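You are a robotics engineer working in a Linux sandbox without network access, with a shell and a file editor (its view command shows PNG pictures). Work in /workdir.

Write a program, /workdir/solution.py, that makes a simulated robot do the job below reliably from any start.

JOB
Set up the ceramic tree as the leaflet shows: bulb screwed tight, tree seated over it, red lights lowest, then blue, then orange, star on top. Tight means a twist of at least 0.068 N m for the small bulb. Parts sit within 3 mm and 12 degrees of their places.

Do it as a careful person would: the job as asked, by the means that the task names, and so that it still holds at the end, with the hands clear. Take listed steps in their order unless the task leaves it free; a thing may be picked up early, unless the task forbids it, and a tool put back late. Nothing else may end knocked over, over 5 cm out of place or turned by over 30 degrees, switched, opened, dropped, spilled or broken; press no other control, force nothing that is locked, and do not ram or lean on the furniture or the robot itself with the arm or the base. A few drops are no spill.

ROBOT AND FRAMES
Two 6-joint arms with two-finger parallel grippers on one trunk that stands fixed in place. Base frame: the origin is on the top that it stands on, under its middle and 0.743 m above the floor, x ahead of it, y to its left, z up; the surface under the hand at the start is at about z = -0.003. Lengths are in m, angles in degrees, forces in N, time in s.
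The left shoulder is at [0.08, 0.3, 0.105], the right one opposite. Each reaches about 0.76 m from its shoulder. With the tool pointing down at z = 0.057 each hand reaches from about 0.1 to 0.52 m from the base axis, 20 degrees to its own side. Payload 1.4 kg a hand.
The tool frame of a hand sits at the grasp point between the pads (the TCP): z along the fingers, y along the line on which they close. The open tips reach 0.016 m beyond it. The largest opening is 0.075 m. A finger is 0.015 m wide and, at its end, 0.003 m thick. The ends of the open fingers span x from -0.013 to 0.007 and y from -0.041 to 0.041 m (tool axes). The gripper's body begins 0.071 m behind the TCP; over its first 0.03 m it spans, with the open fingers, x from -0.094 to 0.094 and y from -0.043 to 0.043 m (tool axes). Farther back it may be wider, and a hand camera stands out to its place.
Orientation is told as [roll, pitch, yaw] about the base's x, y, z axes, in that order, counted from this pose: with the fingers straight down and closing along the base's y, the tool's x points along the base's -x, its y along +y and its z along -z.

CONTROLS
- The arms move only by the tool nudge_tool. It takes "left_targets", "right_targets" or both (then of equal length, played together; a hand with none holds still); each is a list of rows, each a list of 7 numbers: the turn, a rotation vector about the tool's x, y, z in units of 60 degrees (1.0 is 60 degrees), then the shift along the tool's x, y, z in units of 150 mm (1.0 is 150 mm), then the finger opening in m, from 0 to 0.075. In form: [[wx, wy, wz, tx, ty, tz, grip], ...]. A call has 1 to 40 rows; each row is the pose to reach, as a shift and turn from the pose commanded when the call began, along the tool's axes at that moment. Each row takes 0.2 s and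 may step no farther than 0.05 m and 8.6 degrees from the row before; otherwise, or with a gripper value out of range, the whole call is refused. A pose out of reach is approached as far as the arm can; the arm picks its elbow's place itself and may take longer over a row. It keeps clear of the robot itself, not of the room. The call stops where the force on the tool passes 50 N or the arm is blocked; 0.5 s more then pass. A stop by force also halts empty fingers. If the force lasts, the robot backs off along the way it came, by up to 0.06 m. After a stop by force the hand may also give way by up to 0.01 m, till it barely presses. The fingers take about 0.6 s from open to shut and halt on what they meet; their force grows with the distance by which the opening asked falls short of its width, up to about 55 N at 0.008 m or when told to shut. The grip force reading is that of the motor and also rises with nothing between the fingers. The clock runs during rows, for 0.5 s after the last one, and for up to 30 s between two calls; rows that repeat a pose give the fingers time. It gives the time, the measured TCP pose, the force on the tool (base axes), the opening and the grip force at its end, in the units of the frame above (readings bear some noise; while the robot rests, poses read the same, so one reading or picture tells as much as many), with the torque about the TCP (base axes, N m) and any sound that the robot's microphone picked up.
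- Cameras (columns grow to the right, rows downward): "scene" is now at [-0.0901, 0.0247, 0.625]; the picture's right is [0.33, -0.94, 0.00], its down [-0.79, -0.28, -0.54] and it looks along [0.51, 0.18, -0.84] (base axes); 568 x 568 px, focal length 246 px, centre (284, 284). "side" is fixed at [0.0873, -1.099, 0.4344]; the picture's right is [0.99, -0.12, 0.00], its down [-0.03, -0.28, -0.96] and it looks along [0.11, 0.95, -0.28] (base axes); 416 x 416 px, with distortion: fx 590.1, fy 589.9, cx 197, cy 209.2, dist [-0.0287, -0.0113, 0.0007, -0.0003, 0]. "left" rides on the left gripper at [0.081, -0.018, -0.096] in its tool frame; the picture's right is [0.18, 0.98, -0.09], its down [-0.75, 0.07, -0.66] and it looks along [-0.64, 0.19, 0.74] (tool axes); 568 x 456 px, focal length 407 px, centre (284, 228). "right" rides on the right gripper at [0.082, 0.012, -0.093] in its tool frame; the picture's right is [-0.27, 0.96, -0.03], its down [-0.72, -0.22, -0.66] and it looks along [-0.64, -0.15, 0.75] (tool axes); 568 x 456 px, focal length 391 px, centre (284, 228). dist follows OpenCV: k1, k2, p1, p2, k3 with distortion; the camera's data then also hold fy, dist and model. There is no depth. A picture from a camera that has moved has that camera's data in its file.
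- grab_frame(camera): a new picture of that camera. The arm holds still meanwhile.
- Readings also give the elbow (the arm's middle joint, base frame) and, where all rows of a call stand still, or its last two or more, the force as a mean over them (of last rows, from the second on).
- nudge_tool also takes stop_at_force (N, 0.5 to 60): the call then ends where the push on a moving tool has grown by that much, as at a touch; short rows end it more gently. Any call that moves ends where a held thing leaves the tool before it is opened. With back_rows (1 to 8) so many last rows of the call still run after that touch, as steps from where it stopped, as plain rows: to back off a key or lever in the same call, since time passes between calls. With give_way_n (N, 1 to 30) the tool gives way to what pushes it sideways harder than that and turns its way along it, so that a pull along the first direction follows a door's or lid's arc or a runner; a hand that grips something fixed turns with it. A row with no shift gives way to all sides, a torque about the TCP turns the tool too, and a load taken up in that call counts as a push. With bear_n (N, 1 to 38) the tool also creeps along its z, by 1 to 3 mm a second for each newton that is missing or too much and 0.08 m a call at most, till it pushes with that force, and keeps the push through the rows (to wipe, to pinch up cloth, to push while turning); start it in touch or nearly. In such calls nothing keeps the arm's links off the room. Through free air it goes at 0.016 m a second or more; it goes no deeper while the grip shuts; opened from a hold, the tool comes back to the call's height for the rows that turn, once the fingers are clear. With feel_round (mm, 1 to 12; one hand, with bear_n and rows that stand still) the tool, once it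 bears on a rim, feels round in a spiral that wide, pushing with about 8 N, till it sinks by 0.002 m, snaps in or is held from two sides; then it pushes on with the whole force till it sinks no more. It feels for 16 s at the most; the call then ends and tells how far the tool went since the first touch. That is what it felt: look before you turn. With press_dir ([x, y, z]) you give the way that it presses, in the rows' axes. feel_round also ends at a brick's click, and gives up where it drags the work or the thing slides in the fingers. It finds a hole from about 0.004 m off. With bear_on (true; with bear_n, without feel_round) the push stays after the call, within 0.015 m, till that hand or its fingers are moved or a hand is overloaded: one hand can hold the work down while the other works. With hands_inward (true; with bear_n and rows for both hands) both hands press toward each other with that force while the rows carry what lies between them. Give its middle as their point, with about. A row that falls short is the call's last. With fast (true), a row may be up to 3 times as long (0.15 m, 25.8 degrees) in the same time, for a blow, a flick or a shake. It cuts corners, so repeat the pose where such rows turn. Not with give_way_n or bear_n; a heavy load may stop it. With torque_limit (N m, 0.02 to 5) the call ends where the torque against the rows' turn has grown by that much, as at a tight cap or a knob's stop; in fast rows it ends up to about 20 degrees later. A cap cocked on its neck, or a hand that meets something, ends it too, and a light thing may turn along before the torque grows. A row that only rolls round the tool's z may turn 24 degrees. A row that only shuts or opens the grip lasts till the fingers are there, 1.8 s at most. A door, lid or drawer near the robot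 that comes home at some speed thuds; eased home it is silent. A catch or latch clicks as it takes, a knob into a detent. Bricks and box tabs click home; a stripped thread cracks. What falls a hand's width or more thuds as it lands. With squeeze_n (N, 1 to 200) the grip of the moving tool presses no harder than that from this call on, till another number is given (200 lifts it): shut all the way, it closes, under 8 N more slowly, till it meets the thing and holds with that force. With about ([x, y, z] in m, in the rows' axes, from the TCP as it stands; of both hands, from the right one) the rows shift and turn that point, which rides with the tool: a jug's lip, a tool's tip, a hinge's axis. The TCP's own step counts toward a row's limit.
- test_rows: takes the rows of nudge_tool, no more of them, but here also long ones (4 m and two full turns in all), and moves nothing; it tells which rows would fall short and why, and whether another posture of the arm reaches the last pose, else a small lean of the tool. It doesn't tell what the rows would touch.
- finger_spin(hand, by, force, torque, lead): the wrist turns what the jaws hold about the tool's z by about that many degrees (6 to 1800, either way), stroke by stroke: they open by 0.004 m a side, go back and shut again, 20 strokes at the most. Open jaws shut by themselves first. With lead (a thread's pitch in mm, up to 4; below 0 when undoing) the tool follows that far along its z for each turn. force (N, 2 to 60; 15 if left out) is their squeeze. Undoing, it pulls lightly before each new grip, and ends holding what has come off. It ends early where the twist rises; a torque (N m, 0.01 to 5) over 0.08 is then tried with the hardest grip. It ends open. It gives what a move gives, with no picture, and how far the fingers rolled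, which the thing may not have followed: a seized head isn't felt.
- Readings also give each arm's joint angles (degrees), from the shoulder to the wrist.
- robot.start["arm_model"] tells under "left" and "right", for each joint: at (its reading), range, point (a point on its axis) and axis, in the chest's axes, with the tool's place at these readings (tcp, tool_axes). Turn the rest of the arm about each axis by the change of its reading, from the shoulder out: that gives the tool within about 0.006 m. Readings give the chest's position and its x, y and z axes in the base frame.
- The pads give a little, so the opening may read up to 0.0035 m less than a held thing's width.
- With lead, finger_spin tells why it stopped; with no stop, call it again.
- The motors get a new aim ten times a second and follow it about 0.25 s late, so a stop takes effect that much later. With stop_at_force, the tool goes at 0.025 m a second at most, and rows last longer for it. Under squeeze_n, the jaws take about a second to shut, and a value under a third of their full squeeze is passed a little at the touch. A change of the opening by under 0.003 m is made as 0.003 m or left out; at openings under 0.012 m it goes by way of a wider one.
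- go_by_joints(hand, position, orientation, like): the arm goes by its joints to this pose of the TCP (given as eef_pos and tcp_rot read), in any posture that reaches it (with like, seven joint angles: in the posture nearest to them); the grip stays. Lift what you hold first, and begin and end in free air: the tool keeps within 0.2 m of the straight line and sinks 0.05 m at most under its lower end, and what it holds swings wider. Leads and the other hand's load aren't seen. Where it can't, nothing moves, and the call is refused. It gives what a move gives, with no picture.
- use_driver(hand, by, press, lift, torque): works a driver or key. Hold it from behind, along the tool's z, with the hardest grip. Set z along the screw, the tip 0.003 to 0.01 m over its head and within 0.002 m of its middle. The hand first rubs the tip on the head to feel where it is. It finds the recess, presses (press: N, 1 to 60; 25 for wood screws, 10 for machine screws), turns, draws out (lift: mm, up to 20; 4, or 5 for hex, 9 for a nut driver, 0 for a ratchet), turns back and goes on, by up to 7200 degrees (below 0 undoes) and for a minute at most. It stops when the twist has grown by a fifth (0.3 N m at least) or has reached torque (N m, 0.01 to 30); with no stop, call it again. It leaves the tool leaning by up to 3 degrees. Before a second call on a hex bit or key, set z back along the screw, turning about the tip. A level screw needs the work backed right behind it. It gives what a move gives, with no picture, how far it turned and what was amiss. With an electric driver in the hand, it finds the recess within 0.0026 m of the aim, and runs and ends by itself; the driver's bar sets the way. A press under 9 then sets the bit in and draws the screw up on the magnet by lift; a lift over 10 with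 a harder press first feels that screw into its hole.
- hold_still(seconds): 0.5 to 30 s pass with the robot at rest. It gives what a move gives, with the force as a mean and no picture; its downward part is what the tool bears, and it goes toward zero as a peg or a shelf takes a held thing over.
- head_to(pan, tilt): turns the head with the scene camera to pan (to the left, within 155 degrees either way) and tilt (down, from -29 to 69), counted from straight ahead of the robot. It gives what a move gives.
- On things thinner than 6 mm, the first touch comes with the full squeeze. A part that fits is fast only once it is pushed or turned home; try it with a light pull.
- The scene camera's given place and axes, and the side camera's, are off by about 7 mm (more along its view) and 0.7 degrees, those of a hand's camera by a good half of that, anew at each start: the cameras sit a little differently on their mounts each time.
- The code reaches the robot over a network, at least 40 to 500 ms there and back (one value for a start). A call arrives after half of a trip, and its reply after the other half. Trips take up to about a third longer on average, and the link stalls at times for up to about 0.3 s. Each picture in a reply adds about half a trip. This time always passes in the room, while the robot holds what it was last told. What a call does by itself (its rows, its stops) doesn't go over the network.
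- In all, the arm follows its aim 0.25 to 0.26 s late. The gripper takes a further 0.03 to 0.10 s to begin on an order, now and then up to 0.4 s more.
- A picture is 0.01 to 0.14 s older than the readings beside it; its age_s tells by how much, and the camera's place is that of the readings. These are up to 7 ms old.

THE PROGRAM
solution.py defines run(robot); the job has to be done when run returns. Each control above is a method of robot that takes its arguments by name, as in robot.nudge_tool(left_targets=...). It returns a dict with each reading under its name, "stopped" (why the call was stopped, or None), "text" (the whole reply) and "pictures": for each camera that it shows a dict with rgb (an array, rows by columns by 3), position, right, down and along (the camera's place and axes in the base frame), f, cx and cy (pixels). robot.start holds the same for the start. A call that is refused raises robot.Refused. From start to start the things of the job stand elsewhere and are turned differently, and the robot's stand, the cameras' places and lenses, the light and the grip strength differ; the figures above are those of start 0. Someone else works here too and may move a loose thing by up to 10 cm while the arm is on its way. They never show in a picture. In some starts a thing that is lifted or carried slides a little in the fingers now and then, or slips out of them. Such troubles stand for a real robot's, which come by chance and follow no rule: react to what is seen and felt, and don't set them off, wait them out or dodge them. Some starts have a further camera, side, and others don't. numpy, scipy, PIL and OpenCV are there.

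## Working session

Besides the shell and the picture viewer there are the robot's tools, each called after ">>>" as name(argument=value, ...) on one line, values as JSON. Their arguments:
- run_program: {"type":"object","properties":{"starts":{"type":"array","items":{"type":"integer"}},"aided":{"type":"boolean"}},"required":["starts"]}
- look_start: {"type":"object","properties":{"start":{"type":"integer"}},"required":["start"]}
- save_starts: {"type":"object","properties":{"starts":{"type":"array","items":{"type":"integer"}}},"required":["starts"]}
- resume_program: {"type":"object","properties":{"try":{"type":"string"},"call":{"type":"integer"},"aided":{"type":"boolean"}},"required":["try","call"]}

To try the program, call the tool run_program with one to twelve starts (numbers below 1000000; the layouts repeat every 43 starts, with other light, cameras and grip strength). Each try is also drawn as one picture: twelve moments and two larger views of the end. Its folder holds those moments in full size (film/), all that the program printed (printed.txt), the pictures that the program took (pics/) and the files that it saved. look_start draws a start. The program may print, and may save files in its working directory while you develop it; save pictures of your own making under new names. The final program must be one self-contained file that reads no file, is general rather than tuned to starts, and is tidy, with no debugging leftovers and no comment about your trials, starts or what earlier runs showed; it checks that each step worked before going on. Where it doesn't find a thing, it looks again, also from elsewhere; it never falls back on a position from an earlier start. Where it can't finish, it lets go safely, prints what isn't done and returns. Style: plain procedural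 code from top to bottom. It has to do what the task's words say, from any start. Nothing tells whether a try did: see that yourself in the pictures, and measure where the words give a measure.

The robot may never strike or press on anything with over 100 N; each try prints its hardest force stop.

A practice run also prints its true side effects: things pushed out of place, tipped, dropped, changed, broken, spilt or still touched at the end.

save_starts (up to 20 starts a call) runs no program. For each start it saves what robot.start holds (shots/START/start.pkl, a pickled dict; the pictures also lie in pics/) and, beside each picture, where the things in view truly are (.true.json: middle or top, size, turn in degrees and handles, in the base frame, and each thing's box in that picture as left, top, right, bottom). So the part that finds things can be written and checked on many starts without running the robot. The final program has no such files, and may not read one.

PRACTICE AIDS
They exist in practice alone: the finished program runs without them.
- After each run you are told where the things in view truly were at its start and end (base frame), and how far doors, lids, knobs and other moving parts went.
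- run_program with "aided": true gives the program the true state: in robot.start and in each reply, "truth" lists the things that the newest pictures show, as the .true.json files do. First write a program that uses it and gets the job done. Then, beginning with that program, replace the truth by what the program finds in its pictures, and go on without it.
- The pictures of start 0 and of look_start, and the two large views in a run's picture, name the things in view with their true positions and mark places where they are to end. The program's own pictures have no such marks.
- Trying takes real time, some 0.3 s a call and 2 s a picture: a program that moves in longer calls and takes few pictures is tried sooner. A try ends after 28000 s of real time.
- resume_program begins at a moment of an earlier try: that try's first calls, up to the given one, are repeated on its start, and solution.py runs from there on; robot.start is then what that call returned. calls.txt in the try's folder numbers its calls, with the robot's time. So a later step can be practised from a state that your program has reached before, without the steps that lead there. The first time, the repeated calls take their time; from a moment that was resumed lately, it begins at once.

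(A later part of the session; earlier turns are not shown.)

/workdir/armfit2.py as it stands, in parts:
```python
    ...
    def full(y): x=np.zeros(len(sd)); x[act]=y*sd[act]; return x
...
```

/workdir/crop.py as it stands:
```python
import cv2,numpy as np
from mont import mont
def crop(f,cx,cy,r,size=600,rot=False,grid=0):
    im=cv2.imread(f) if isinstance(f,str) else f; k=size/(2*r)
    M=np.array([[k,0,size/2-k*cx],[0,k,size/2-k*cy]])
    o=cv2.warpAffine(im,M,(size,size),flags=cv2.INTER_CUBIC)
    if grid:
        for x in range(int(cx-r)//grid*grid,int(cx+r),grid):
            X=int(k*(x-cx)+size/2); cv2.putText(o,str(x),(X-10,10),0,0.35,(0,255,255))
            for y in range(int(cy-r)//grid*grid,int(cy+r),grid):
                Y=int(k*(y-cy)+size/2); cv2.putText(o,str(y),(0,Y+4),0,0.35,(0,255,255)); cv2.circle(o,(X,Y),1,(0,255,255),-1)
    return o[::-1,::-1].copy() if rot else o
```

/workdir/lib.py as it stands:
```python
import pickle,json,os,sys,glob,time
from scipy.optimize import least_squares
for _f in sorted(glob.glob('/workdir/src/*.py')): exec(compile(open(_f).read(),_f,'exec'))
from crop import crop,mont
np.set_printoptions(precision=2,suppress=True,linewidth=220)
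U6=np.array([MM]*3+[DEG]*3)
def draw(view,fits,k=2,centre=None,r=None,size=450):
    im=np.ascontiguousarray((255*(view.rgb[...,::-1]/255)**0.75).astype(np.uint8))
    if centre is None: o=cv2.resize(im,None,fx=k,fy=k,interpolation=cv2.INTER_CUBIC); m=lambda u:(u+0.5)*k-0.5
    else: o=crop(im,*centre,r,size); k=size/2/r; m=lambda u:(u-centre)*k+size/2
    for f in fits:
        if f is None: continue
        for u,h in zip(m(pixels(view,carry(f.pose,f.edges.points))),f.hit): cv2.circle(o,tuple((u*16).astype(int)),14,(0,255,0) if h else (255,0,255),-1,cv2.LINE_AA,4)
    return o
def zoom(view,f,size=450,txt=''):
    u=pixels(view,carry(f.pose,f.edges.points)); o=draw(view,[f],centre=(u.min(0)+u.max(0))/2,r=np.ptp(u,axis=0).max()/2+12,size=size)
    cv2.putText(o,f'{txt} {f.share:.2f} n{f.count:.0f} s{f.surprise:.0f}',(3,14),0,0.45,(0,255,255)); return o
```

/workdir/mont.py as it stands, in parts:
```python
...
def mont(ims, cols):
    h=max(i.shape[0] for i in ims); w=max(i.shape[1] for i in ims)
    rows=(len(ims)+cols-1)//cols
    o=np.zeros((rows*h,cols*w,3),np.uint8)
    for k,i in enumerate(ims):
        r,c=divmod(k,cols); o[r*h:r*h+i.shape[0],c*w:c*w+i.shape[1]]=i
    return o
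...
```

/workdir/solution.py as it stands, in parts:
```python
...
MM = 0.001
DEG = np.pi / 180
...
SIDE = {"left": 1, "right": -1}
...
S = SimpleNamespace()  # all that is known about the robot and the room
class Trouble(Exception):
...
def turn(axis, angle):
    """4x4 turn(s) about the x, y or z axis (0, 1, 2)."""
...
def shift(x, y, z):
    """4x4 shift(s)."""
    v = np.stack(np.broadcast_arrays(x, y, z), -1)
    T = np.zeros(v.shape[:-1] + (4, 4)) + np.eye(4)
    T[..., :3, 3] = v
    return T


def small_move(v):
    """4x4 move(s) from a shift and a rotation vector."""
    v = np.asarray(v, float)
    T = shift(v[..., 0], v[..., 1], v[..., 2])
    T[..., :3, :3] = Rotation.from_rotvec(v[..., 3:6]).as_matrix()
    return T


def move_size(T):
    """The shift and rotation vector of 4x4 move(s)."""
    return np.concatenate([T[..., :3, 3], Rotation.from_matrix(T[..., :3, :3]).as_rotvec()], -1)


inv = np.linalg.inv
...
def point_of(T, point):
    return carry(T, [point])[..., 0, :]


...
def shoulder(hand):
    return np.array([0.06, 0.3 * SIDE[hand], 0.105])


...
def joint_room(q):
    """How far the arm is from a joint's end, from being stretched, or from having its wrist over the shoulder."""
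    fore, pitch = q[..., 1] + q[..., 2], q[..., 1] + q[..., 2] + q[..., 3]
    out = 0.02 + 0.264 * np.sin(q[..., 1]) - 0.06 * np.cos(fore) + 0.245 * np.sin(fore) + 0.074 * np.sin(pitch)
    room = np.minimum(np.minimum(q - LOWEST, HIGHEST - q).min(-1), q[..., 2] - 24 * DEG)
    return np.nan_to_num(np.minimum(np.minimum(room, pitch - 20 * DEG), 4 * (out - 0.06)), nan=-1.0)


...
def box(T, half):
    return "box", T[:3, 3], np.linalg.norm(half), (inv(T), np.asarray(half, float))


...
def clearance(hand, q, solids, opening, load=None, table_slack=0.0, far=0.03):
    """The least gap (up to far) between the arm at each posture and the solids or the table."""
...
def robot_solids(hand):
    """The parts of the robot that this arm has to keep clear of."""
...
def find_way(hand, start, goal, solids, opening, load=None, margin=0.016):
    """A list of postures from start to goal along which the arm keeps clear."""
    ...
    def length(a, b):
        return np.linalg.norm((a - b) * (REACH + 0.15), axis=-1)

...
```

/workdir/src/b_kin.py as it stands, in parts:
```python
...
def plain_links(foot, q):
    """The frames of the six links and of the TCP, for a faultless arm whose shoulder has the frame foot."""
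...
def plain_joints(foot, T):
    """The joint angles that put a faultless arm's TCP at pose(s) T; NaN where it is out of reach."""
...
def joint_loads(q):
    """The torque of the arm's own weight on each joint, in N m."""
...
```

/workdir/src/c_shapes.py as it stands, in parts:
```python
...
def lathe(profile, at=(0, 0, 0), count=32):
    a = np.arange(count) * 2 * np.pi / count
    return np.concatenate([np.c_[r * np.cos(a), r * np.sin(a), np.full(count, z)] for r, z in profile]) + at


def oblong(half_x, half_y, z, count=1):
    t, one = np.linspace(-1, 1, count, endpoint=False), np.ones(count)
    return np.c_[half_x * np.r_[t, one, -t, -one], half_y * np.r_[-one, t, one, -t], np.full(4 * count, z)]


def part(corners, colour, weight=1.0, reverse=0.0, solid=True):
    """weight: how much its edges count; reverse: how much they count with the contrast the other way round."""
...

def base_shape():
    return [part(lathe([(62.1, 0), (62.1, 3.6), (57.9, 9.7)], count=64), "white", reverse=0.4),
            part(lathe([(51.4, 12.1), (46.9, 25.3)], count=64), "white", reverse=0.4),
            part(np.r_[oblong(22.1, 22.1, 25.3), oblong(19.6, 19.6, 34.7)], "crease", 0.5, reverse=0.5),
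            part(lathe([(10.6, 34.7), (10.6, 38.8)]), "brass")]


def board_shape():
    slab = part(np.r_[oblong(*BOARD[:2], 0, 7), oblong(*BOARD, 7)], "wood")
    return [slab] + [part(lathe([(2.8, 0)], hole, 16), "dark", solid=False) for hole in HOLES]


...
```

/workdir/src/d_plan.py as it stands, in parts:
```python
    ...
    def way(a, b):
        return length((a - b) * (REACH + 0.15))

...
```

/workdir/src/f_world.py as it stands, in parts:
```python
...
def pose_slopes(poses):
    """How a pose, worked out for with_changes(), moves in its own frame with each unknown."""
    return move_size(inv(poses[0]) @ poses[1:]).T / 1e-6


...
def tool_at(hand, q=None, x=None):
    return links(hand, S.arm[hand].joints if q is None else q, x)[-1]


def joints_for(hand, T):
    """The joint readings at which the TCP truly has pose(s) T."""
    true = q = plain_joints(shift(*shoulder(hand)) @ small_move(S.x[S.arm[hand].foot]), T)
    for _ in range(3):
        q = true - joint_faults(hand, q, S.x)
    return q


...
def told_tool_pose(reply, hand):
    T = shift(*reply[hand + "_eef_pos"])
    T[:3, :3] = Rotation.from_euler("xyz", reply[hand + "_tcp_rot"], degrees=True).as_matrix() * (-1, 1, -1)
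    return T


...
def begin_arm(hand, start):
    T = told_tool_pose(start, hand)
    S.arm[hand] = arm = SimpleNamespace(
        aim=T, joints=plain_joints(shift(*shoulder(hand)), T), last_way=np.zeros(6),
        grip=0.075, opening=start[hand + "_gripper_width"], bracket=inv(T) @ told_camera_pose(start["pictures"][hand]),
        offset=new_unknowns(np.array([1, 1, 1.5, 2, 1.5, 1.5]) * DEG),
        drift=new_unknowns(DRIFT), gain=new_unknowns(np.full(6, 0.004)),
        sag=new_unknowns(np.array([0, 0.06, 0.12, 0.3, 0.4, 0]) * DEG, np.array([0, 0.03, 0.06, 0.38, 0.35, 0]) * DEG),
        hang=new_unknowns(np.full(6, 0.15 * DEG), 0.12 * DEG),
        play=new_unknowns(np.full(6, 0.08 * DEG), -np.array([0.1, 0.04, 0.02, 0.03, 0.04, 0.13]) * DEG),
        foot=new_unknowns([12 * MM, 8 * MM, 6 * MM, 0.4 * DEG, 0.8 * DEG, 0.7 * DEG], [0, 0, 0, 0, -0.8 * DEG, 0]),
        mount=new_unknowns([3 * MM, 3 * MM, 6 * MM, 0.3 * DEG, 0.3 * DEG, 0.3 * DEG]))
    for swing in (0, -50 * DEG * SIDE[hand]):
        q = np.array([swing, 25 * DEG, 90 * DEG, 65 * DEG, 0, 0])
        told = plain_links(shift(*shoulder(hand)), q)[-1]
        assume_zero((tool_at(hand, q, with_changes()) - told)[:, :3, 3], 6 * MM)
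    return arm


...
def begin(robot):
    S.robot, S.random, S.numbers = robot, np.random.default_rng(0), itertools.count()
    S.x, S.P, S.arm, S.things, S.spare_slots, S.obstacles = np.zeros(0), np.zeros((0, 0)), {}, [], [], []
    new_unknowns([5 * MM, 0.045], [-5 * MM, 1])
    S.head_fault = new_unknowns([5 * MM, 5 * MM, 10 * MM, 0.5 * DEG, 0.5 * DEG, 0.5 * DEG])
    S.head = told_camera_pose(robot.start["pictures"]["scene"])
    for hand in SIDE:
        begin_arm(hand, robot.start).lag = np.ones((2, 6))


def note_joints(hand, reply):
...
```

View /workdir/view/a.png

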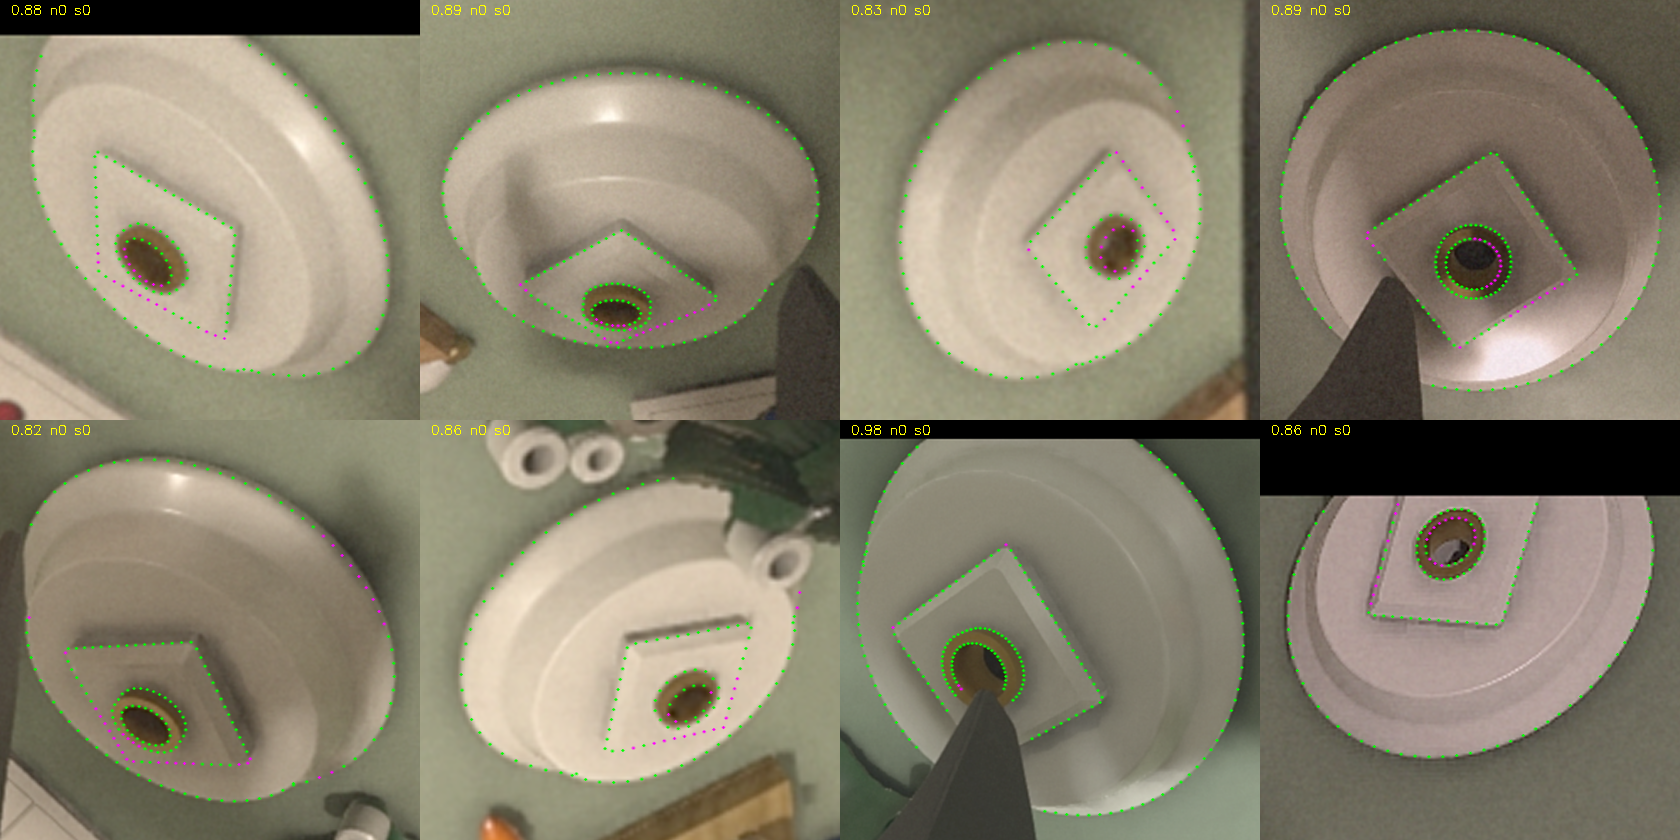

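```bash
cd /workdir && python - <<'EOF'
s=open('src/c_shapes.py').read()
i=s.index('def base_shape'); j=s.index('def board_shape')
s=s[:i]+'''def base_shape():
    return [part(lathe([(61.2, 5.9), (61.2, 7.5), (57.6, 13)], count=64), "white", 0.6, reverse=0.2),
            part(lathe([(51.5, 16), (46, 29.5)], count=64), "white", reverse=0.2),
            part(np.r_[oblong(22, 22, 34.7), oblong(19, 19, 38.9)], "crease", 0.5, reverse=0.15),
            part(lathe([(10.4, 38.9), (10.4, 43)]), "brass"), part(lathe([(7.6, 43)]), "dark", 0.3, solid=False)]


'''+s[j:]
open('src/c_shapes.py','w').write(s)
s=open('src/f_world.py').read()
s=s.replace('begin_arm(hand, robot.start).lag = np.ones((2, 6))','begin_arm(hand, robot.start)').replace('last_way=np.zeros(6),\n','last_way=np.zeros(6),\n        usual_lag=np.ones((2, 6)), lag=np.ones((2, 6)),\n').replace('[:, :3, 3], 6 * MM)\n    return arm\n','[:, :3, 3], 6 * MM)\n')
open('src/f_world.py','w').write(s)
EOF
cat > src/g_move.py <<'EOF'

# ---------------------------------------------------------------- moving
# A joint stops short of its aim because of friction. That lag is learnt and added to each aim.

def friction(q):
    return (np.array([0.35, 0.55, 0.9, 0.75, 0.65, 0.6]) + np.array([0, 0.08, 0, 0, 0.7, 0]) * abs(joint_loads(q))) * DEG


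def told_joints(hand, T):
    return plain_joints(shift(*shoulder(hand)), T)


def told_pose(hand, q):
    return plain_links(shift(*shoulder(hand)), q)[-1]


def note(reply):
    S.reply = reply
    for hand in SIDE:
        note_joints(hand, reply)
    return reply


def reset_aim(hand):
    """Makes the arm's aim known again, after a call that ended early or moved by itself."""
    T = told_pose(hand, S.arm[hand].joints)
    angles = Rotation.from_matrix(T[:3, :3] * (-1, 1, -1)).as_euler("xyz", degrees=True)
    S.arm[hand].aim = T
    try:
        note(S.robot.go_by_joints(hand=hand, position=T[:3, 3].tolist(), orientation=angles.tolist()))
    except S.robot.Refused as e:
        print("REFUSED", e)  # DEV


def send(hand, aims, still=1, pace=1.0, **options):
    """Runs the arm's aim through these joint angles. False if the call ended early."""
    arm = S.arm[hand]
    poses = []
    for a, b in zip([told_joints(hand, arm.aim)] + list(aims), aims):
        for count in range(1, 200):
            T = told_pose(hand, np.linspace(a, b, count + 1))
            steps = move_size(inv(T[:-1]) @ T[1:])
            if length(steps[:, :3]).max() < 0.045 * pace and length(steps[:, 3:]).max() < 8 * DEG * pace ** 0.5:
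                break
        poses += list(T[1:])
    poses += poses[-1:] * still
    for first in range(0, len(poses), 20):
        rows = move_size(inv(arm.aim) @ np.array(poses[first:first + 20]))
        rows = np.c_[rows[:, 3:] / (60 * DEG), rows[:, :3] / 0.15, np.full(len(rows), arm.grip)]
        reply = note(S.robot.nudge_tool(**{hand + "_targets": rows.tolist()}, **options))
        arm.aim = poses[first:first + 20][-1]
        if reply["stopped"] or "out of reach" in reply["text"]:
            reset_aim(hand)
            return False
    return True


def follow(hand, way, lead=1.0, free=True, **options):
    """Takes the joints along a list of postures, with each aim ahead by the joint's lag."""
    arm, six = S.arm[hand], np.arange(6)
    start, ahead, ways, aims = arm.joints, 0.8 * (told_joints(hand, arm.aim) - arm.joints), np.zeros(6), []
    if np.abs(way[-1] - start).max() > 10 * DEG:
        arm.lag = arm.usual_lag.copy()
    for a, b in zip([start] + list(way), way):
        moving = np.abs(b - a) > 0.015 * DEG
        ways = np.where(moving, np.sign(b - a), ways)
        lag = ways * arm.lag[(ways > 0).astype(int), six] * friction(b) * lead
        turned_back = np.abs((lag - ahead) * moving).max() > 0.5 * DEG
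        ahead = np.where(moving, lag, ahead)
        aims += [a + ahead, b + ahead] if turned_back else [b + ahead]
    done = send(hand, aims, **options)
    if done and free:
        lag = (aims[-1] - arm.joints) * ways / friction(arm.joints)
        for j in np.flatnonzero(ways):
            k, went = int(ways[j] > 0), (arm.joints[j] - start[j]) * ways[j]
            arm.lag[k, j] = np.clip(lag[j] if went > 0.04 * DEG else max(lag[j] + 0.08, arm.lag[k, j]), -0.5, 3)
            if went > 0.3 * DEG and moving[j]:
                arm.usual_lag[k, j] += 0.25 * (arm.lag[k, j] - arm.usual_lag[k, j])
    return done


JOINT_SETS = np.array(list(itertools.product((0, 1), repeat=6)), float)[1:]


def miss_of(T, goal, point):
    """How far a point of the tool, and the tool's turn, are from those at the goal (base axes)."""
    turned = Rotation.from_matrix(goal[:3, :3] @ np.swapaxes(T[..., :3, :3], -1, -2)).as_rotvec()
    return np.concatenate([point_of(goal, point) - point_of(T, point), turned], -1)


def edge_to(hand, goal, point, within, degrees=1.5, tries=5, free=True):
    """Brings a point of the tool to within (x, y, z) mm of its place, using the joints that do so most surely."""
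    arm, allowed = S.arm[hand], np.r_[np.ones(3) * within * MM, np.ones(3) * degrees * DEG]
    for attempt in range(tries + 1):
        misses = miss_of(tool_at(hand, arm.joints + 1e-5 * np.eye(7, 6, -1)), goal, point) / allowed
        if length(misses[0]) < 1 or attempt == tries:
            return length(misses[0]) < 1.5
        J = (misses[0] - misses[1:]).T / 1e-5
        used = J * JOINT_SETS[:, None]
        steps = np.linalg.solve(np.swapaxes(used, 1, 2) @ used + np.eye(6) / (12 * DEG) ** 2,
                                (misses[0] @ used)[..., None])[..., 0]
        going_on = (told_joints(hand, arm.aim) - arm.joints) * np.sign(steps) > 0.4 * friction(arm.joints)
        scatter = np.where(going_on, 0.05, 0.2) * friction(arm.joints) * JOINT_SETS
        best = (((misses[0] - steps @ J.T) ** 2).sum(1) + scatter ** 2 @ (J ** 2).sum(0)).argmin()
        if not follow(hand, [arm.joints + steps[best]], np.where(going_on[best], 1, 0.9), free, pace=0.4):
            return False

EOF
cat > dev_fine.py <<'EOF'
import pickle,time
class Rec:
    def __init__(s,r): s.r=r; s.log=[]; s.start=r.start; s.Refused=r.Refused
    def __getattr__(s,n):
        def f(**k):
            o=getattr(s.r,n)(**k); s.log.append((n,k,{a:b for a,b in o.items() if a!='pictures'})); return o
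        return f
LOG=[]
_send=send
def send(hand,aims,**k):
    q0=S.arm[hand].joints; r=_send(hand,aims,**k); LOG.append((S.tag,hand,q0,aims[-1],S.arm[hand].joints,S.reply['time'])); return r
def run(robot):
    t0=time.time(); begin(Rec(robot)); S.fits=[]; S.tag='park'; E=[]
    park={h:np.array([25*SIDE[h],-40,100,50,0,0])*DEG for h in SIDE}
    for h in SIDE:
        q=S.arm[h].joints; reset_aim(h); print('reset',S.reply['time'],((S.arm[h].joints-q)/DEG).round(2),S.reply['text'][:150].replace('\n','|'))
        q2=q+np.array([0,-25,-3,0,0,0])*DEG; q2[3]=86*DEG
        follow(h,[q2,park[h]])
    robot.grab_frame(camera='scene')
    h='right'
    for k in range(8):
        while True:
            T=shift(S.random.uniform(.2,.42),S.random.uniform(-.3,-.1),S.random.uniform(.12,.15))@turn(2,S.random.uniform(-3,3))@turn(1,np.pi+S.random.uniform(-.8,.8)); q=joints_for(h,T)
            if joint_room(q)>6*DEG and clearance(h,q,robot_solids(h)+[box(shift(.3,.3,0),(1,.3,.3))],0.075)>0.025: break
        S.tag='far'; follow(h,find_way(h,S.arm[h].joints,q,robot_solids(h)+[box(shift(.3,.3,0),(1,.3,.3)),box(shift(.3,0,0),(1,1,.06))],0.075),still=2)
        for tag,d,w in [('hover',(0,0,0),(.5,.5,2)),('fix',(*S.random.normal(0,1.5,2),0),(.5,.5,2)),('down',(0,0,-12),(.5,.5,1.5)),('fix',(*S.random.normal(0,.7,2),0),(.5,.5,1.5)),('down',(0,0,-5),(.5,.5,.7))]:
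            T=shift(*np.array(d)*MM)@T; n=len(LOG); S.tag=tag
            ok=edge_to(h,T,(0,0,.03),np.array(w),tries=6)
            E.append((tag,ok,[miss_of(tool_at(h,l[4]),T,(0,0,.03)) for l in LOG[n:]]))
        q=S.arm[h].joints; note(robot.hold_still(seconds=2)); print('creep',((S.arm[h].joints-q)/DEG).round(2)) if k<3 else 0
        if k%4==0:
            q=S.arm[h].joints; t=S.reply['time']; reset_aim(h); print('reset',round(S.reply['time']-t,2),((S.arm[h].joints-q)/DEG).round(2),S.reply[h+'_force'])
    print(S.arm[h].usual_lag.round(2).tolist(),'real',time.time()-t0)
    pickle.dump((LOG,E,S.robot.log),open('log.pkl','wb'))
EOF
cat src/*.py dev_fine.py > solution.py; cat > fake.py <<'EOF'
import pickle,json,sys,numpy as np,time
import solution as X
from scipy.spatial.transform import Rotation
class Fake:
    class Refused(Exception): pass
    def __init__(s,n):
        s.start=pickle.load(open(f'shots/{n}/start.pkl','rb')); s.start['truth']=json.load(open(f'shots/{n}/pics/000_scene.true.json'))['things']; s.r=dict(s.start); s.t=0
        s.aim={h:X.told_tool_pose(s.r,h) for h in X.SIDE}; s.q={h:X.told_joints(h,s.aim[h]) for h in X.SIDE}
    def to(s,h,T):
        a=X.told_joints(h,T); f=X.friction(a)*1.1; s.q[h]=np.clip(s.q[h],a-f,a+f); T=X.told_pose(h,s.q[h]); s.r=dict(s.r); s.r['time']=s.t
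        s.r[h+'_eef_pos']=T[:3,3]; s.r[h+'_tcp_rot']=Rotation.from_matrix(T[:3,:3]@np.diag([-1.,1,-1])).as_euler('xyz',degrees=True)
    def nudge_tool(s,**k):
        for h in X.SIDE:
            if h+'_targets' in k:
                s.t+=0.5+0.2*len(k[h+'_targets'])
                for r in np.array(k[h+'_targets']): T=s.aim[h]@X.small_move(np.r_[r[3:6]*.15,r[:3]*np.pi/3]); s.to(h,T)
                s.aim[h]=T; s.r[h+'_gripper_width']=max(r[6],0.012)
        return s.r
    def grab_frame(s,camera): return s.start
    def go_by_joints(s,hand,**k): s.aim[hand]=X.told_pose(hand,s.q[hand]); return s.r
    def hold_still(s,**k): return s.r
f=Fake(int(sys.argv[1])); X.run(f); print(f.t)
EOF
python fake.py 0 2>&1 | cut -c1-200 | tail -8
```

```text
reset 3.3000000000000003 [0. 0. 0. 0. 0. 0.] time: 0.0|left_eef_pos: [0.3974, 0.2945, 0.1248]|left_tcp_rot: [-0.5, 0.8, 0.3]|left_force: [-0.2, -0.5, -0.4]|left_ft_torque: [-0.02, -0.01, 0.03]|le
creep [0. 0. 0. 0. 0. 0.]
reset 0.0 [0. 0. 0. 0. 0. 0.] [0.0, 0.2, -0.1]
creep [0. 0. 0. 0. 0. 0.]
creep [0. 0. 0. 0. 0. 0.]
reset 0.0 [0. 0. 0. 0. 0. 0.] [0.0, 0.2, -0.1]
[[1.07, 1.08, 1.08, 1.1, 1.08, 1.09], [1.08, 1.11, 1.1, 1.07, 1.09, 1.1]] real 0.29192399978637695
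123.30000000000014
```

>>> run_program(starts=[0,2,13,4])

```text
start 0: the program ran to its end; ended at 253 s after 198 calls; force stops 0; side effects: none; picture: runs/009_start0/film.png
truly, at the start (base frame, m): tree base middle [0.239, 0.14, 0.02], turned -154.0 degrees; ceramic tree middle [0.225, 0.35, 0.095], turned 28.0 degrees; peg light middle [0.24, -0.165, 0.023], turned -95.0 degrees; peg light middle [0.282, -0.119, 0.023], turned 138.0 degrees; peg light middle [0.409, -0.08, 0.018], turned -46.0 degrees; peg light middle [0.364, -0.218, 0.004], turned -178.0 degrees; peg light middle [0.301, -0.232, 0.004], turned 156.0 degrees; peg light middle [0.271, 0.036, 0.004], turned -178.0 degrees; peg light middle [0.265, -0.241, 0.004], turned 1.0 degrees; peg light middle [0.186, 0.048, 0.004], turned 169.0 degrees; peg light middle [0.232, -0.033, 0.023], turned -171.0 degrees; peg light middle [0.279, -0.074, 0.023], turned -20.0 degrees; peg light middle [0.417, -0.176, 0.018], turned 147.0 degrees; peg light middle [0.326, -0.116, 0.023], turned 163.0 degrees; star middle [0.379, -0.113, 0.035], turned 98.0 degrees; small bulb middle [0.374, -0.025, 0.03], turned 132.0 degrees
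truly, at the end (base frame, m): tree base middle [0.239, 0.14, 0.02], turned -154.0 degrees; ceramic tree middle [0.225, 0.35, 0.095], turned 28.0 degrees; peg light middle [0.24, -0.165, 0.023], turned -95.0 degrees; peg light middle [0.282, -0.119, 0.023], turned 138.0 degrees; peg light middle [0.409, -0.08, 0.018], turned -46.0 degrees; peg light middle [0.364, -0.218, 0.004], turned -178.0 degrees; peg light middle [0.301, -0.232, 0.004], turned 156.0 degrees; peg light middle [0.271, 0.036, 0.004], turned -178.0 degrees; peg light middle [0.265, -0.241, 0.004], turned 1.0 degrees; peg light middle [0.186, 0.048, 0.004], turned 169.0 degrees; peg light middle [0.232, -0.033, 0.023], turned -171.0 degrees; peg light middle [0.279, -0.074, 0.023], turned -20.0 degrees; peg light middle [0.417, -0.176, 0.018], turned 147.0 degrees; peg light middle [0.326, -0.116, 0.023], turned 163.0 degrees; star middle [0.379, -0.113, 0.035], turned 98.0 degrees; small bulb middle [0.374, -0.025, 0.03], turned 132.0 degrees
reset 0.8 [-0.03  0.   -0.   -0.    0.   -0.03] time: 0.8|left_eef_pos: [0.3974, 0.2943, 0.1248]|left_tcp_rot: [-0.5, 0.8, 0.3]|left_force: [-0.1, -0.1, -0.2]|left_ft_torque: [0.02, -0.02, 0.01]|lef
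reset 5.0 [0. 0. 0. 0. 0. 0.] time: 5.0|left_eef_pos: [0.2769, 0.4042, 0.3572]|left_tcp_rot: [1.2, -70.1, 24.9]|left_force: [0.7, -0.7, 0.6]|left_ft_torque: [-0.07, 0.04, 0.02]|lef
creep [-0.01  0.02 -0.02  0.01 -0.    0.09]
reset 0.8 [ 0.08  0.01  0.05 -0.    0.08 -0.02] [-0.7, 0.4, 0.5]
creep [ 0.    0.   -0.    0.   -0.03 -0.1 ]
creep [0. 0. 0. 0. 0. 0.]
reset 0.9 [-0.08 -0.02  0.11 -0.1   0.    0.02] [-0.2, 0.6, -0.2]
[[0.68, 0.89, 0.92, 1.03, 0.85, 0.93], [0.74, 0.87, 0.68, 0.76, 1.0, 1.02]] real 174.4958884716034

start 2: the program ran to its end; ended at 294 s after 201 calls; force stops 0; side effects: none; picture: runs/009_start2/film.png
truly, at the start (base frame, m): tree base middle [0.291, 0.012, 0.017], turned 98.0 degrees; ceramic tree middle [0.191, 0.14, 0.088], turned 90.0 degrees; peg light middle [0.367, -0.207, 0.02], turned 14.0 degrees; peg light middle [0.438, -0.131, 0.015], turned 165.0 degrees; peg light middle [0.359, -0.166, 0.02], turned -154.0 degrees; peg light middle [0.343, -0.297, 0.02], turned 7.0 degrees; peg light middle [0.319, -0.141, 0.015], turned -78.0 degrees; peg light middle [0.277, -0.183, 0.02], turned -57.0 degrees; peg light middle [0.415, -0.343, 0.002], turned 10.0 degrees; peg light middle [0.231, -0.166, 0.015], turned -178.0 degrees; peg light middle [0.302, -0.305, 0.02], turned 43.0 degrees; peg light middle [0.326, -0.216, 0.02], turned 22.0 degrees; peg light middle [0.318, -0.175, 0.02], turned 123.0 degrees; peg light middle [0.349, -0.333, 0.015], turned 4.0 degrees; star middle [0.425, -0.238, 0.031], turned -106.0 degrees; small bulb middle [0.408, -0.156, 0.026], turned -73.0 degrees
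truly, at the end (base frame, m): tree base middle [0.291, 0.012, 0.017], turned 98.0 degrees; ceramic tree middle [0.191, 0.14, 0.088], turned 90.0 degrees; peg light middle [0.367, -0.207, 0.02], turned 14.0 degrees; peg light middle [0.438, -0.131, 0.015], turned 165.0 degrees; peg light middle [0.359, -0.166, 0.02], turned -154.0 degrees; peg light middle [0.343, -0.297, 0.02], turned 7.0 degrees; peg light middle [0.319, -0.141, 0.015], turned -78.0 degrees; peg light middle [0.277, -0.183, 0.02], turned -57.0 degrees; peg light middle [0.415, -0.343, 0.002], turned 10.0 degrees; peg light middle [0.231, -0.166, 0.015], turned -178.0 degrees; peg light middle [0.302, -0.305, 0.02], turned 43.0 degrees; peg light middle [0.326, -0.216, 0.02], turned 22.0 degrees; peg light middle [0.318, -0.175, 0.02], turned 123.0 degrees; peg light middle [0.349, -0.333, 0.015], turned 4.0 degrees; star middle [0.425, -0.238, 0.031], turned -106.0 degrees; small bulb middle [0.408, -0.156, 0.026], turned -73.0 degrees
reset 1.1 [-0.04  0.   -0.   -0.    0.   -0.04] time: 1.1|left_eef_pos: [0.3969, 0.2944, 0.114]|left_tcp_rot: [-0.5, 0.7, 0.3]|left_force: [0.6, 0.9, 0.6]|left_ft_torque: [-0.02, -0.04, -0.03]|left_
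reset 5.6 [0. 0. 0. 0. 0. 0.] time: 5.6|left_eef_pos: [0.2758, 0.4036, 0.3578]|left_tcp_rot: [1.5, -70.1, 24.5]|left_force: [0.8, -1.5, 2.2]|left_ft_torque: [-0.05, 0.06, 0.01]|lef
creep [0. 0. 0. 0. 0. 0.]
reset 1.0 [ 0.05  0.04  0.02 -0.    0.08 -0.05] [-0.4, 0.9, 0.1]
creep [-0.02 -0.01  0.01  0.   -0.01 -0.02]
creep [0. 0. 0. 0. 0. 0.]
reset 1.1 [-0.02 -0.02  0.14 -0.12  0.01  0.08] [0.4, -0.2, 0.2]
[[0.72, 0.94, 0.97, 0.97, 0.76, 0.7], [0.53, 0.71, 0.71, 0.76, 0.93, 0.66]] real 198.81016993522644

start 13: the program ran to its end; ended at 281 s after 208 calls; force stops 0; side effects: none; picture: runs/009_start13/film.png
truly, at the start (base frame, m): tree base middle [0.368, 0.068, 0.014], turned -175.0 degrees; ceramic tree middle [0.278, 0.275, 0.084], turned 92.0 degrees; peg light middle [0.261, -0.012, 0.012], turned 50.0 degrees; peg light middle [0.277, -0.052, 0.017], turned 89.0 degrees; peg light middle [0.377, -0.226, 0.012], turned -170.0 degrees; peg light middle [0.311, -0.218, 0.012], turned 116.0 degrees; peg light middle [0.304, -0.139, 0.017], turned -66.0 degrees; peg light middle [0.264, -0.133, 0.017], turned -41.0 degrees; peg light middle [0.298, -0.18, 0.017], turned 176.0 degrees; peg light middle [0.317, -0.058, 0.017], turned 20.0 degrees; peg light middle [0.197, -0.2, 0.012], turned -37.0 degrees; peg light middle [0.225, -0.01, 0.012], turned -120.0 degrees; peg light middle [0.223, -0.126, 0.017], turned -117.0 degrees; peg light middle [0.23, -0.086, 0.017], turned -13.0 degrees; star middle [0.354, -0.147, 0.028], turned -90.0 degrees; small bulb middle [0.399, -0.07, 0.003], turned 132.0 degrees
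truly, at the end (base frame, m): tree base middle [0.368, 0.068, 0.014], turned -175.0 degrees; ceramic tree middle [0.278, 0.275, 0.084], turned 92.0 degrees; peg light middle [0.261, -0.012, 0.012], turned 50.0 degrees; peg light middle [0.277, -0.052, 0.017], turned 89.0 degrees; peg light middle [0.377, -0.226, 0.012], turned -170.0 degrees; peg light middle [0.311, -0.218, 0.012], turned 116.0 degrees; peg light middle [0.304, -0.139, 0.017], turned -66.0 degrees; peg light middle [0.264, -0.133, 0.017], turned -41.0 degrees; peg light middle [0.298, -0.18, 0.017], turned 176.0 degrees; peg light middle [0.317, -0.058, 0.017], turned 20.0 degrees; peg light middle [0.197, -0.2, 0.012], turned -37.0 degrees; peg light middle [0.225, -0.01, 0.012], turned -120.0 degrees; peg light middle [0.223, -0.126, 0.017], turned -117.0 degrees; peg light middle [0.23, -0.086, 0.017], turned -13.0 degrees; star middle [0.354, -0.147, 0.028], turned -90.0 degrees; small bulb middle [0.399, -0.07, 0.003], turned 132.0 degrees
reset 0.8 [-0.06  0.   -0.    0.   -0.    0.04] time: 0.8|left_eef_pos: [0.3971, 0.2938, 0.1334]|left_tcp_rot: [-0.6, 0.6, 0.1]|left_force: [-0.6, -0.3, 0.1]|left_ft_torque: [-0.01, 0.0, 0.02]|left_
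reset 5.2 [0. 0. 0. 0. 0. 0.] time: 5.2|left_eef_pos: [0.2762, 0.4038, 0.3585]|left_tcp_rot: [1.7, -70.1, 24.5]|left_force: [-0.2, 0.3, 1.3]|left_ft_torque: [-0.02, 0.05, 0.02]|lef
creep [-0.02 -0.01  0.01 -0.    0.   -0.02]
reset 0.9 [ 0.09  0.04  0.02  0.    0.08 -0.01] [0.0, 0.4, -0.7]
creep [-0.02 -0.01  0.01  0.   -0.   -0.02]
creep [-0.01  0.03 -0.01 -0.01 -0.   -0.01]
reset 0.9 [-0.05 -0.    0.1  -0.09  0.01  0.05] [0.2, 0.2, 0.7]
[[0.55, 1.07, 0.83, 0.94, 0.85, 0.99], [1.0, 0.73, 0.87, 0.69, 0.9, 0.76]] real 190.5258231163025

start 4: the program ran to its end; ended at 294 s after 215 calls; force stops 0; side effects: none; picture: runs/009_start4/film.png
truly, at the start (base frame, m): tree base middle [0.29, 0.067, 0.017], turned 16.0 degrees; ceramic tree middle [0.325, 0.265, 0.085], turned 172.0 degrees; peg light middle [0.184, -0.099, 0.02], turned 83.0 degrees; peg light middle [0.214, -0.184, 0.02], turned 83.0 degrees; peg light middle [0.259, -0.149, 0.02], turned 83.0 degrees; peg light middle [0.145, -0.248, 0.015], turned 61.0 degrees; peg light middle [0.179, -0.139, 0.02], turned 83.0 degrees; peg light middle [0.221, -0.26, 0.015], turned 18.0 degrees; peg light middle [0.147, -0.081, 0.015], turned -132.0 degrees; peg light middle [0.174, -0.179, 0.02], turned 83.0 degrees; peg light middle [0.181, -0.259, 0.015], turned 113.0 degrees; peg light middle [0.219, -0.144, 0.02], turned 83.0 degrees; peg light middle [0.348, -0.129, 0.015], turned -175.0 degrees; peg light middle [0.254, -0.189, 0.02], turned 83.0 degrees; star middle [0.302, -0.194, 0.031], turned -97.0 degrees; small bulb middle [0.312, -0.115, 0.026], turned 83.0 degrees
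truly, at the end (base frame, m): tree base middle [0.29, 0.067, 0.017], turned 16.0 degrees; ceramic tree middle [0.325, 0.265, 0.085], turned 172.0 degrees; peg light middle [0.184, -0.099, 0.02], turned 83.0 degrees; peg light middle [0.214, -0.184, 0.02], turned 83.0 degrees; peg light middle [0.259, -0.149, 0.02], turned 83.0 degrees; peg light middle [0.145, -0.248, 0.015], turned 61.0 degrees; peg light middle [0.179, -0.139, 0.02], turned 83.0 degrees; peg light middle [0.221, -0.26, 0.015], turned 18.0 degrees; peg light middle [0.147, -0.081, 0.015], turned -132.0 degrees; peg light middle [0.174, -0.179, 0.02], turned 83.0 degrees; peg light middle [0.181, -0.259, 0.015], turned 113.0 degrees; peg light middle [0.219, -0.144, 0.02], turned 83.0 degrees; peg light middle [0.348, -0.129, 0.015], turned -175.0 degrees; peg light middle [0.254, -0.189, 0.02], turned 83.0 degrees; star middle [0.302, -0.194, 0.031], turned -97.0 degrees; small bulb middle [0.312, -0.115, 0.026], turned 83.0 degrees
reset 0.9 [-0.06  0.03 -0.04  0.01 -0.    0.04] time: 0.9|left_eef_pos: [0.3973, 0.2938, 0.1281]|left_tcp_rot: [-0.6, 0.8, 0.1]|left_force: [-0.1, 0.2, -0.6]|left_ft_torque: [0.02, -0.01, -0.02]|lef
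reset 5.3 [ 0.01  0.   -0.   -0.   -0.    0.01] time: 5.3|left_eef_pos: [0.276, 0.404, 0.3567]|left_tcp_rot: [1.4, -70.2, 24.6]|left_force: [0.4, -1.3, 1.3]|left_ft_torque: [-0.02, 0.0, 0.01]|left_g
creep [0. 0. 0. 0. 0. 0.]
reset 0.9 [ 0.05  0.04  0.02  0.    0.08 -0.05] [0.2, 0.4, 0.4]
creep [-0.02 -0.01  0.01  0.01 -0.03 -0.12]
creep [0. 0. 0. 0. 0. 0.]
reset 0.9 [ 0.03  0.11 -0.1   0.09 -0.03 -0.07] [0.7, -0.1, -0.3]
[[0.99, 0.97, 0.76, 1.15, 0.97, 0.81], [1.03, 0.82, 0.83, 0.51, 1.05, 0.9]] real 200.73457264900208
```

```bash
cd /workdir && cat > t.py <<'EOF'
from lib import *
st={}
for n in [0,2,13,4]:
    LOG,E,R=pickle.load(open(f'runs/009_start{n}/log.pkl','rb'))
    for tag,ok,m in E: st.setdefault(tag,[]).append([ok,len(m)]+[length(m[min(k,len(m)-1)][:2])/MM if m else 0 for k in range(6)])
for k,v in st.items(): print(k,np.mean(v,0))
print(R[5][2]['right_eef_pos'],R[5][2]['right_tcp_rot']) if 'right_eef_pos' in R[5][2] else 0
for tag,h,q0,a,q,t in LOG[28:62]:
    print('%-5s'%tag,'ahead0',(a-q0)/DEG,'moved',(q-q0)/DEG)
print(friction(q)/DEG)
EOF
python t.py
```

```text
hover [0.88 3.28 0.73 0.75 0.48 0.45 0.43 0.34]
fix [0.69 4.38 0.88 0.59 0.58 0.54 0.45 0.35]
down [0.36 5.34 0.9  0.69 0.59 0.54 0.5  0.4 ]
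[0.3517, -0.2212, 0.1224] [0.6, 2.2, 76.5]
hover ahead0 [ 0.51 -0.94  1.09 -0.47 -0.44  0.35] moved [ 0.16 -0.11  0.43 -0.02 -0.04  0.15]
hover ahead0 [ 0.27 -1.32  0.52 -0.8  -0.33 -1.31] moved [-0.02 -0.6   0.02 -0.02  0.07 -0.68]
hover ahead0 [ 0.24 -0.57  0.4  -1.05 -0.32 -0.77] moved [-0.03  0.09  0.   -0.19 -0.07 -0.22]
fix   ahead0 [-0.54 -0.53  0.32 -0.92 -0.2  -0.44] moved [-0.25 -0.02 -0.06 -0.13  0.07 -0.04]
fix   ahead0 [-0.55 -0.76  0.79 -0.64 -1.02 -0.32] moved [-0.16 -0.01  0.03  0.01 -0.29  0.04]
fix   ahead0 [-0.49 -0.6   0.93 -0.51 -0.58 -0.29] moved [-0.05 -0.    0.    0.   -0.01 -0.05]
fix   ahead0 [-0.49 -0.48  1.1  -0.41 -0.46 -0.19] moved [-0.37 -0.02  0.25 -0.01 -0.17  0.03]
fix   ahead0 [-0.1  -0.98  0.68 -0.92 -0.97 -0.17] moved [ 0.04  0.01  0.02 -0.09 -0.52 -0.06]
fix   ahead0 [-0.3  -1.25  0.53 -0.9  -0.36 -0.81] moved [-0.09 -0.49 -0.08 -0.23 -0.05 -0.26]
down  ahead0 [-0.33  1.56  2.9  -2.41 -0.24 -0.63] moved [-0.12  1.11  2.   -1.51  0.12 -0.15]
down  ahead0 [-0.17  0.36  0.72 -1.14 -0.55 -0.38] moved [-0.02  0.01  0.09 -0.49 -0.07 -0.1 ]
down  ahead0 [-0.12 -0.92  1.06 -0.52 -0.39  0.8 ] moved [ 0.08 -0.09  0.18  0.01  0.03  0.07]
fix   ahead0 [-0.16 -0.95  0.7  -1.01 -0.71  1.04] moved [-0.11 -0.07  0.15 -0.27 -0.17  0.57]
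fix   ahead0 [-0.04 -1.08  0.44 -0.97 -0.7   0.37] moved [ 0.05 -0.2   0.07 -0.37 -0.1   0.15]
fix   ahead0 [-0.07 -1.07  0.94 -0.48 -0.47 -0.65] moved [ 0.07 -0.06  0.06  0.09  0.07 -0.13]
fix   ahead0 [-0.11 -1.14  0.7  -0.67 -0.44 -0.65] moved [ 0.16 -0.1  -0.   -0.01  0.08 -0.03]
fix   ahead0 [-0.22 -0.83  0.56 -0.79 -0.42 -0.91] moved [-0.04  0.02 -0.03 -0.07 -0.1  -0.33]
down  ahead0 [-0.14 -0.69  1.96 -1.78 -0.25 -0.75] moved [-0.13 -0.06  1.42 -1.27  0.   -0.03]
down  ahead0 [-0.01 -1.34  0.43 -0.65 -0.2   0.59] moved [ 0.11 -0.4  -0.02  0.02  0.02  0.21]
down  ahead0 [-0.1  -0.75  0.64 -0.96 -0.18  0.3 ] moved [-0.08 -0.    0.01 -0.1  -0.03 -0.07]
down  ahead0 [-0.02 -0.6   0.79 -0.98 -0.12  0.3 ] moved [ 0.    0.05 -0.02 -0.24  0.11  0.1 ]
down  ahead0 [-0.01 -1.08  1.1  -0.59 -0.18  0.63] moved [ 0.05 -0.16  0.37 -0.1  -0.08  0.05]
down  ahead0 [-0.06 -1.08  0.59 -0.39 -0.09 -0.95] moved [-0.06 -0.33  0.07 -0.04  0.04 -0.43]
far   ahead0 [-14.59 -16.33  17.31   8.14 -32.22 110.69] moved [-14.2  -15.73  16.53   7.69 -31.24 110.05]
hover ahead0 [-0.54 -0.48  0.63  0.36 -1.42  1.23] moved [-0.06 -0.04 -0.02  0.05 -0.11  0.69]
hover ahead0 [-0.75  0.78  0.51  0.25 -1.88 -1.02] moved [-0.51  0.72  0.02  0.02 -0.88 -0.78]
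hover ahead0 [-0.19  0.05  0.39  0.18 -0.8  -0.79] moved [ 0.04 -0.01  0.   -0.03  0.02 -0.35]
fix   ahead0 [-0.92 -0.86  0.96  0.17 -0.65 -1.13] moved [-0.56  0.02  0.05  0.03 -0.01 -0.59]
fix   ahead0 [-0.5  -1.05  0.73  0.11 -0.51 -1.18] moved [-0.17 -0.19  0.04 -0.05 -0.06 -0.69]
down  ahead0 [-0.26 -0.69  3.64 -3.37 -0.36  1.01] moved [-0.08 -0.49  3.06 -2.51  0.09  0.63]
down  ahead0 [-0.14 -0.16  0.47 -1.54 -1.18  0.76] moved [ 0.06 -0.07  0.08 -1.27 -0.27  0.37]
down  ahead0 [-0.37 -1.24  1.05 -0.22 -0.73  0.62] moved [-0.09 -0.44  0.12 -0.05 -0.03  0.06]
down  ahead0 [-0.22 -0.9   1.33 -0.13 -0.56  0.75] moved [-0.04 -0.29  0.78 -0.02  0.01  0.18]
down  ahead0 [-0.69 -0.49  0.44 -0.09 -1.54  1.08] moved [-0.63  0.05 -0.04  0.08 -0.53  0.08]
[0.35 0.68 0.9  0.75 0.92 0.6 ]
```

```bash
cd /workdir && cat plot.py && cat > t.py <<'EOF'
from lib import *
def canon(r,h):
    q=np.array(r[h+'_joint angles']); s=SIDE[h]; return np.array([-s*q[0],q[1],q[3],q[4],-s*(q[5]-90),-s*q[6]])*DEG
def fuse(r,h):
    q=canon(r,h); T=told_pose(h,q+1e-6*np.eye(7,6,-1)); J=pose_slopes(T); w=1/np.array([.08*MM]*3+[.05*DEG]*3)
    m=move_size(inv(T[0])@told_tool_pose(r,h)); A=J*w[:,None]
    return q+np.linalg.solve(A.T@A+np.eye(6)/(.04*DEG)**2,A.T@(m*w)),m
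ims=[]; h='right'; ALL={}
for n in [0,2,13,4]:
    LOG,E,R=pickle.load(open(f'runs/009_start{n}/log.pkl','rb')); D=[]; M=[]; q=None
    for name,k,r in R:
        if h+'_eef_pos' not in r: continue
        q0=q; q,m=fuse(r,h); M.append(m)
        if name=='go_by_joints' and k['hand']==h: aim=told_tool_pose({h+'_eef_pos':k['position'],h+'_tcp_rot':k['orientation']},h)
        if h+'_targets' in k:
            w=np.array(k[h+'_targets'][-1]); aim=aim@small_move(np.r_[w[3:6]*.15,w[:3]*np.pi/3]); T=told_pose(h,q+1e-6*np.eye(7,6,-1)); J=pose_slopes(T); Rm=T[0,:3,:3]
            tau=-J.T@np.r_[Rm.T@r[h+'_force'],Rm.T@r[h+'_ft_torque']]
            D.append(np.r_[(told_joints(h,aim)-q0)/DEG,(q-q0)/DEG,tau,q/DEG])
    D=np.array(D); ALL[n]=D; print(n,np.std(M,0)/U6,np.mean(M,0)/U6)
    lag=D[:,:6]-D[:,6:12]; kp=(lag*D[:,12:18]).sum(0)/(lag**2).sum(0); print(' kp',kp/DEG,'res deg',(D[:,12:18]/kp-lag).std(0))
    if n==4: continue
    for j in range(6):
        im=np.full((300,300,3),255,np.uint8); P=lambda x,y:(int(150+x*55),int(150-y*75))
        for g in range(-2,3): cv2.line(im,P(g,-2),P(g,2),(210,210,210)); cv2.line(im,P(-3,g),P(3,g),(210,210,210))
        for d in D: cv2.circle(im,P(d[j],d[6+j]),2,(0,0,255) if np.abs(np.delete(d[6:12],j)).max()>1 else (200,0,0),-1) if abs(d[j])<3 else 0
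        ims.append(im)
cv2.imwrite('view/a.png',mont(ims,6)); pickle.dump(ALL,open('/tmp/fine.pkl','wb'))
EOF
python t.py
```

```text
import cv2,numpy as np
def scatter(series,xr,yr,title='',size=(300,260)):
    w,h=size; im=np.full((h,w,3),255,np.uint8)
    X=lambda x:int((x-xr[0])/(xr[1]-xr[0])*(w-1)); Y=lambda y:int((yr[1]-y)/(yr[1]-yr[0])*(h-1))
    for x in np.linspace(*xr,11): cv2.line(im,(X(x),0),(X(x),h),(225,225,225))
    for y in np.linspace(*yr,11): cv2.line(im,(0,Y(y)),(w,Y(y)),(225,225,225))
    cv2.line(im,(X(0),0),(X(0),h),(120,120,120)); cv2.line(im,(0,Y(0)),(w,Y(0)),(120,120,120))
    for (xs,ys),c in zip(series,[(0,0,220),(220,0,0),(0,150,0),(0,0,0)]):
        for x,y in zip(xs,ys): cv2.circle(im,(X(x),Y(y)),2,c,-1)
    cv2.putText(im,f'{title} x{xr} y{yr}',(2,12),0,0.38,(0,0,0)); cv2.rectangle(im,(0,0),(w-1,h-1),(0,0,0)); return im
0 [0.21 0.21 0.19 0.05 0.05 0.05] [ 0.07  0.01 -0.03 -0.    0.01  0.  ]
 kp [ 12.73  -4.81  49.87 -17.38  -0.42   1.65] res deg [ 0.76  2.19  0.34  1.11 12.59  2.01]
2 [0.23 0.19 0.22 0.06 0.04 0.05] [-0.01 -0.01  0.01  0.01 -0.   -0.  ]
 kp [ 14.    -5.21  54.42 -22.41  -2.3    2.07] res deg [0.66 2.1  0.31 0.85 2.36 1.41]
13 [0.22 0.2  0.21 0.05 0.05 0.05] [ 0.02 -0.01 -0.04  0.    0.   -0.  ]
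 kp [ 16.    -7.89  49.49 -18.61  -0.77   2.23] res deg [0.7  1.37 0.37 1.08 7.7  1.46]
4 [0.21 0.2  0.21 0.05 0.05 0.05] [ 0.03  0.   -0.03 -0.    0.01  0.  ]
 kp [ 21.95  -5.47  50.96 -22.48  -2.48   2.16] res deg [0.46 2.05 0.33 0.79 2.39 1.31]
```

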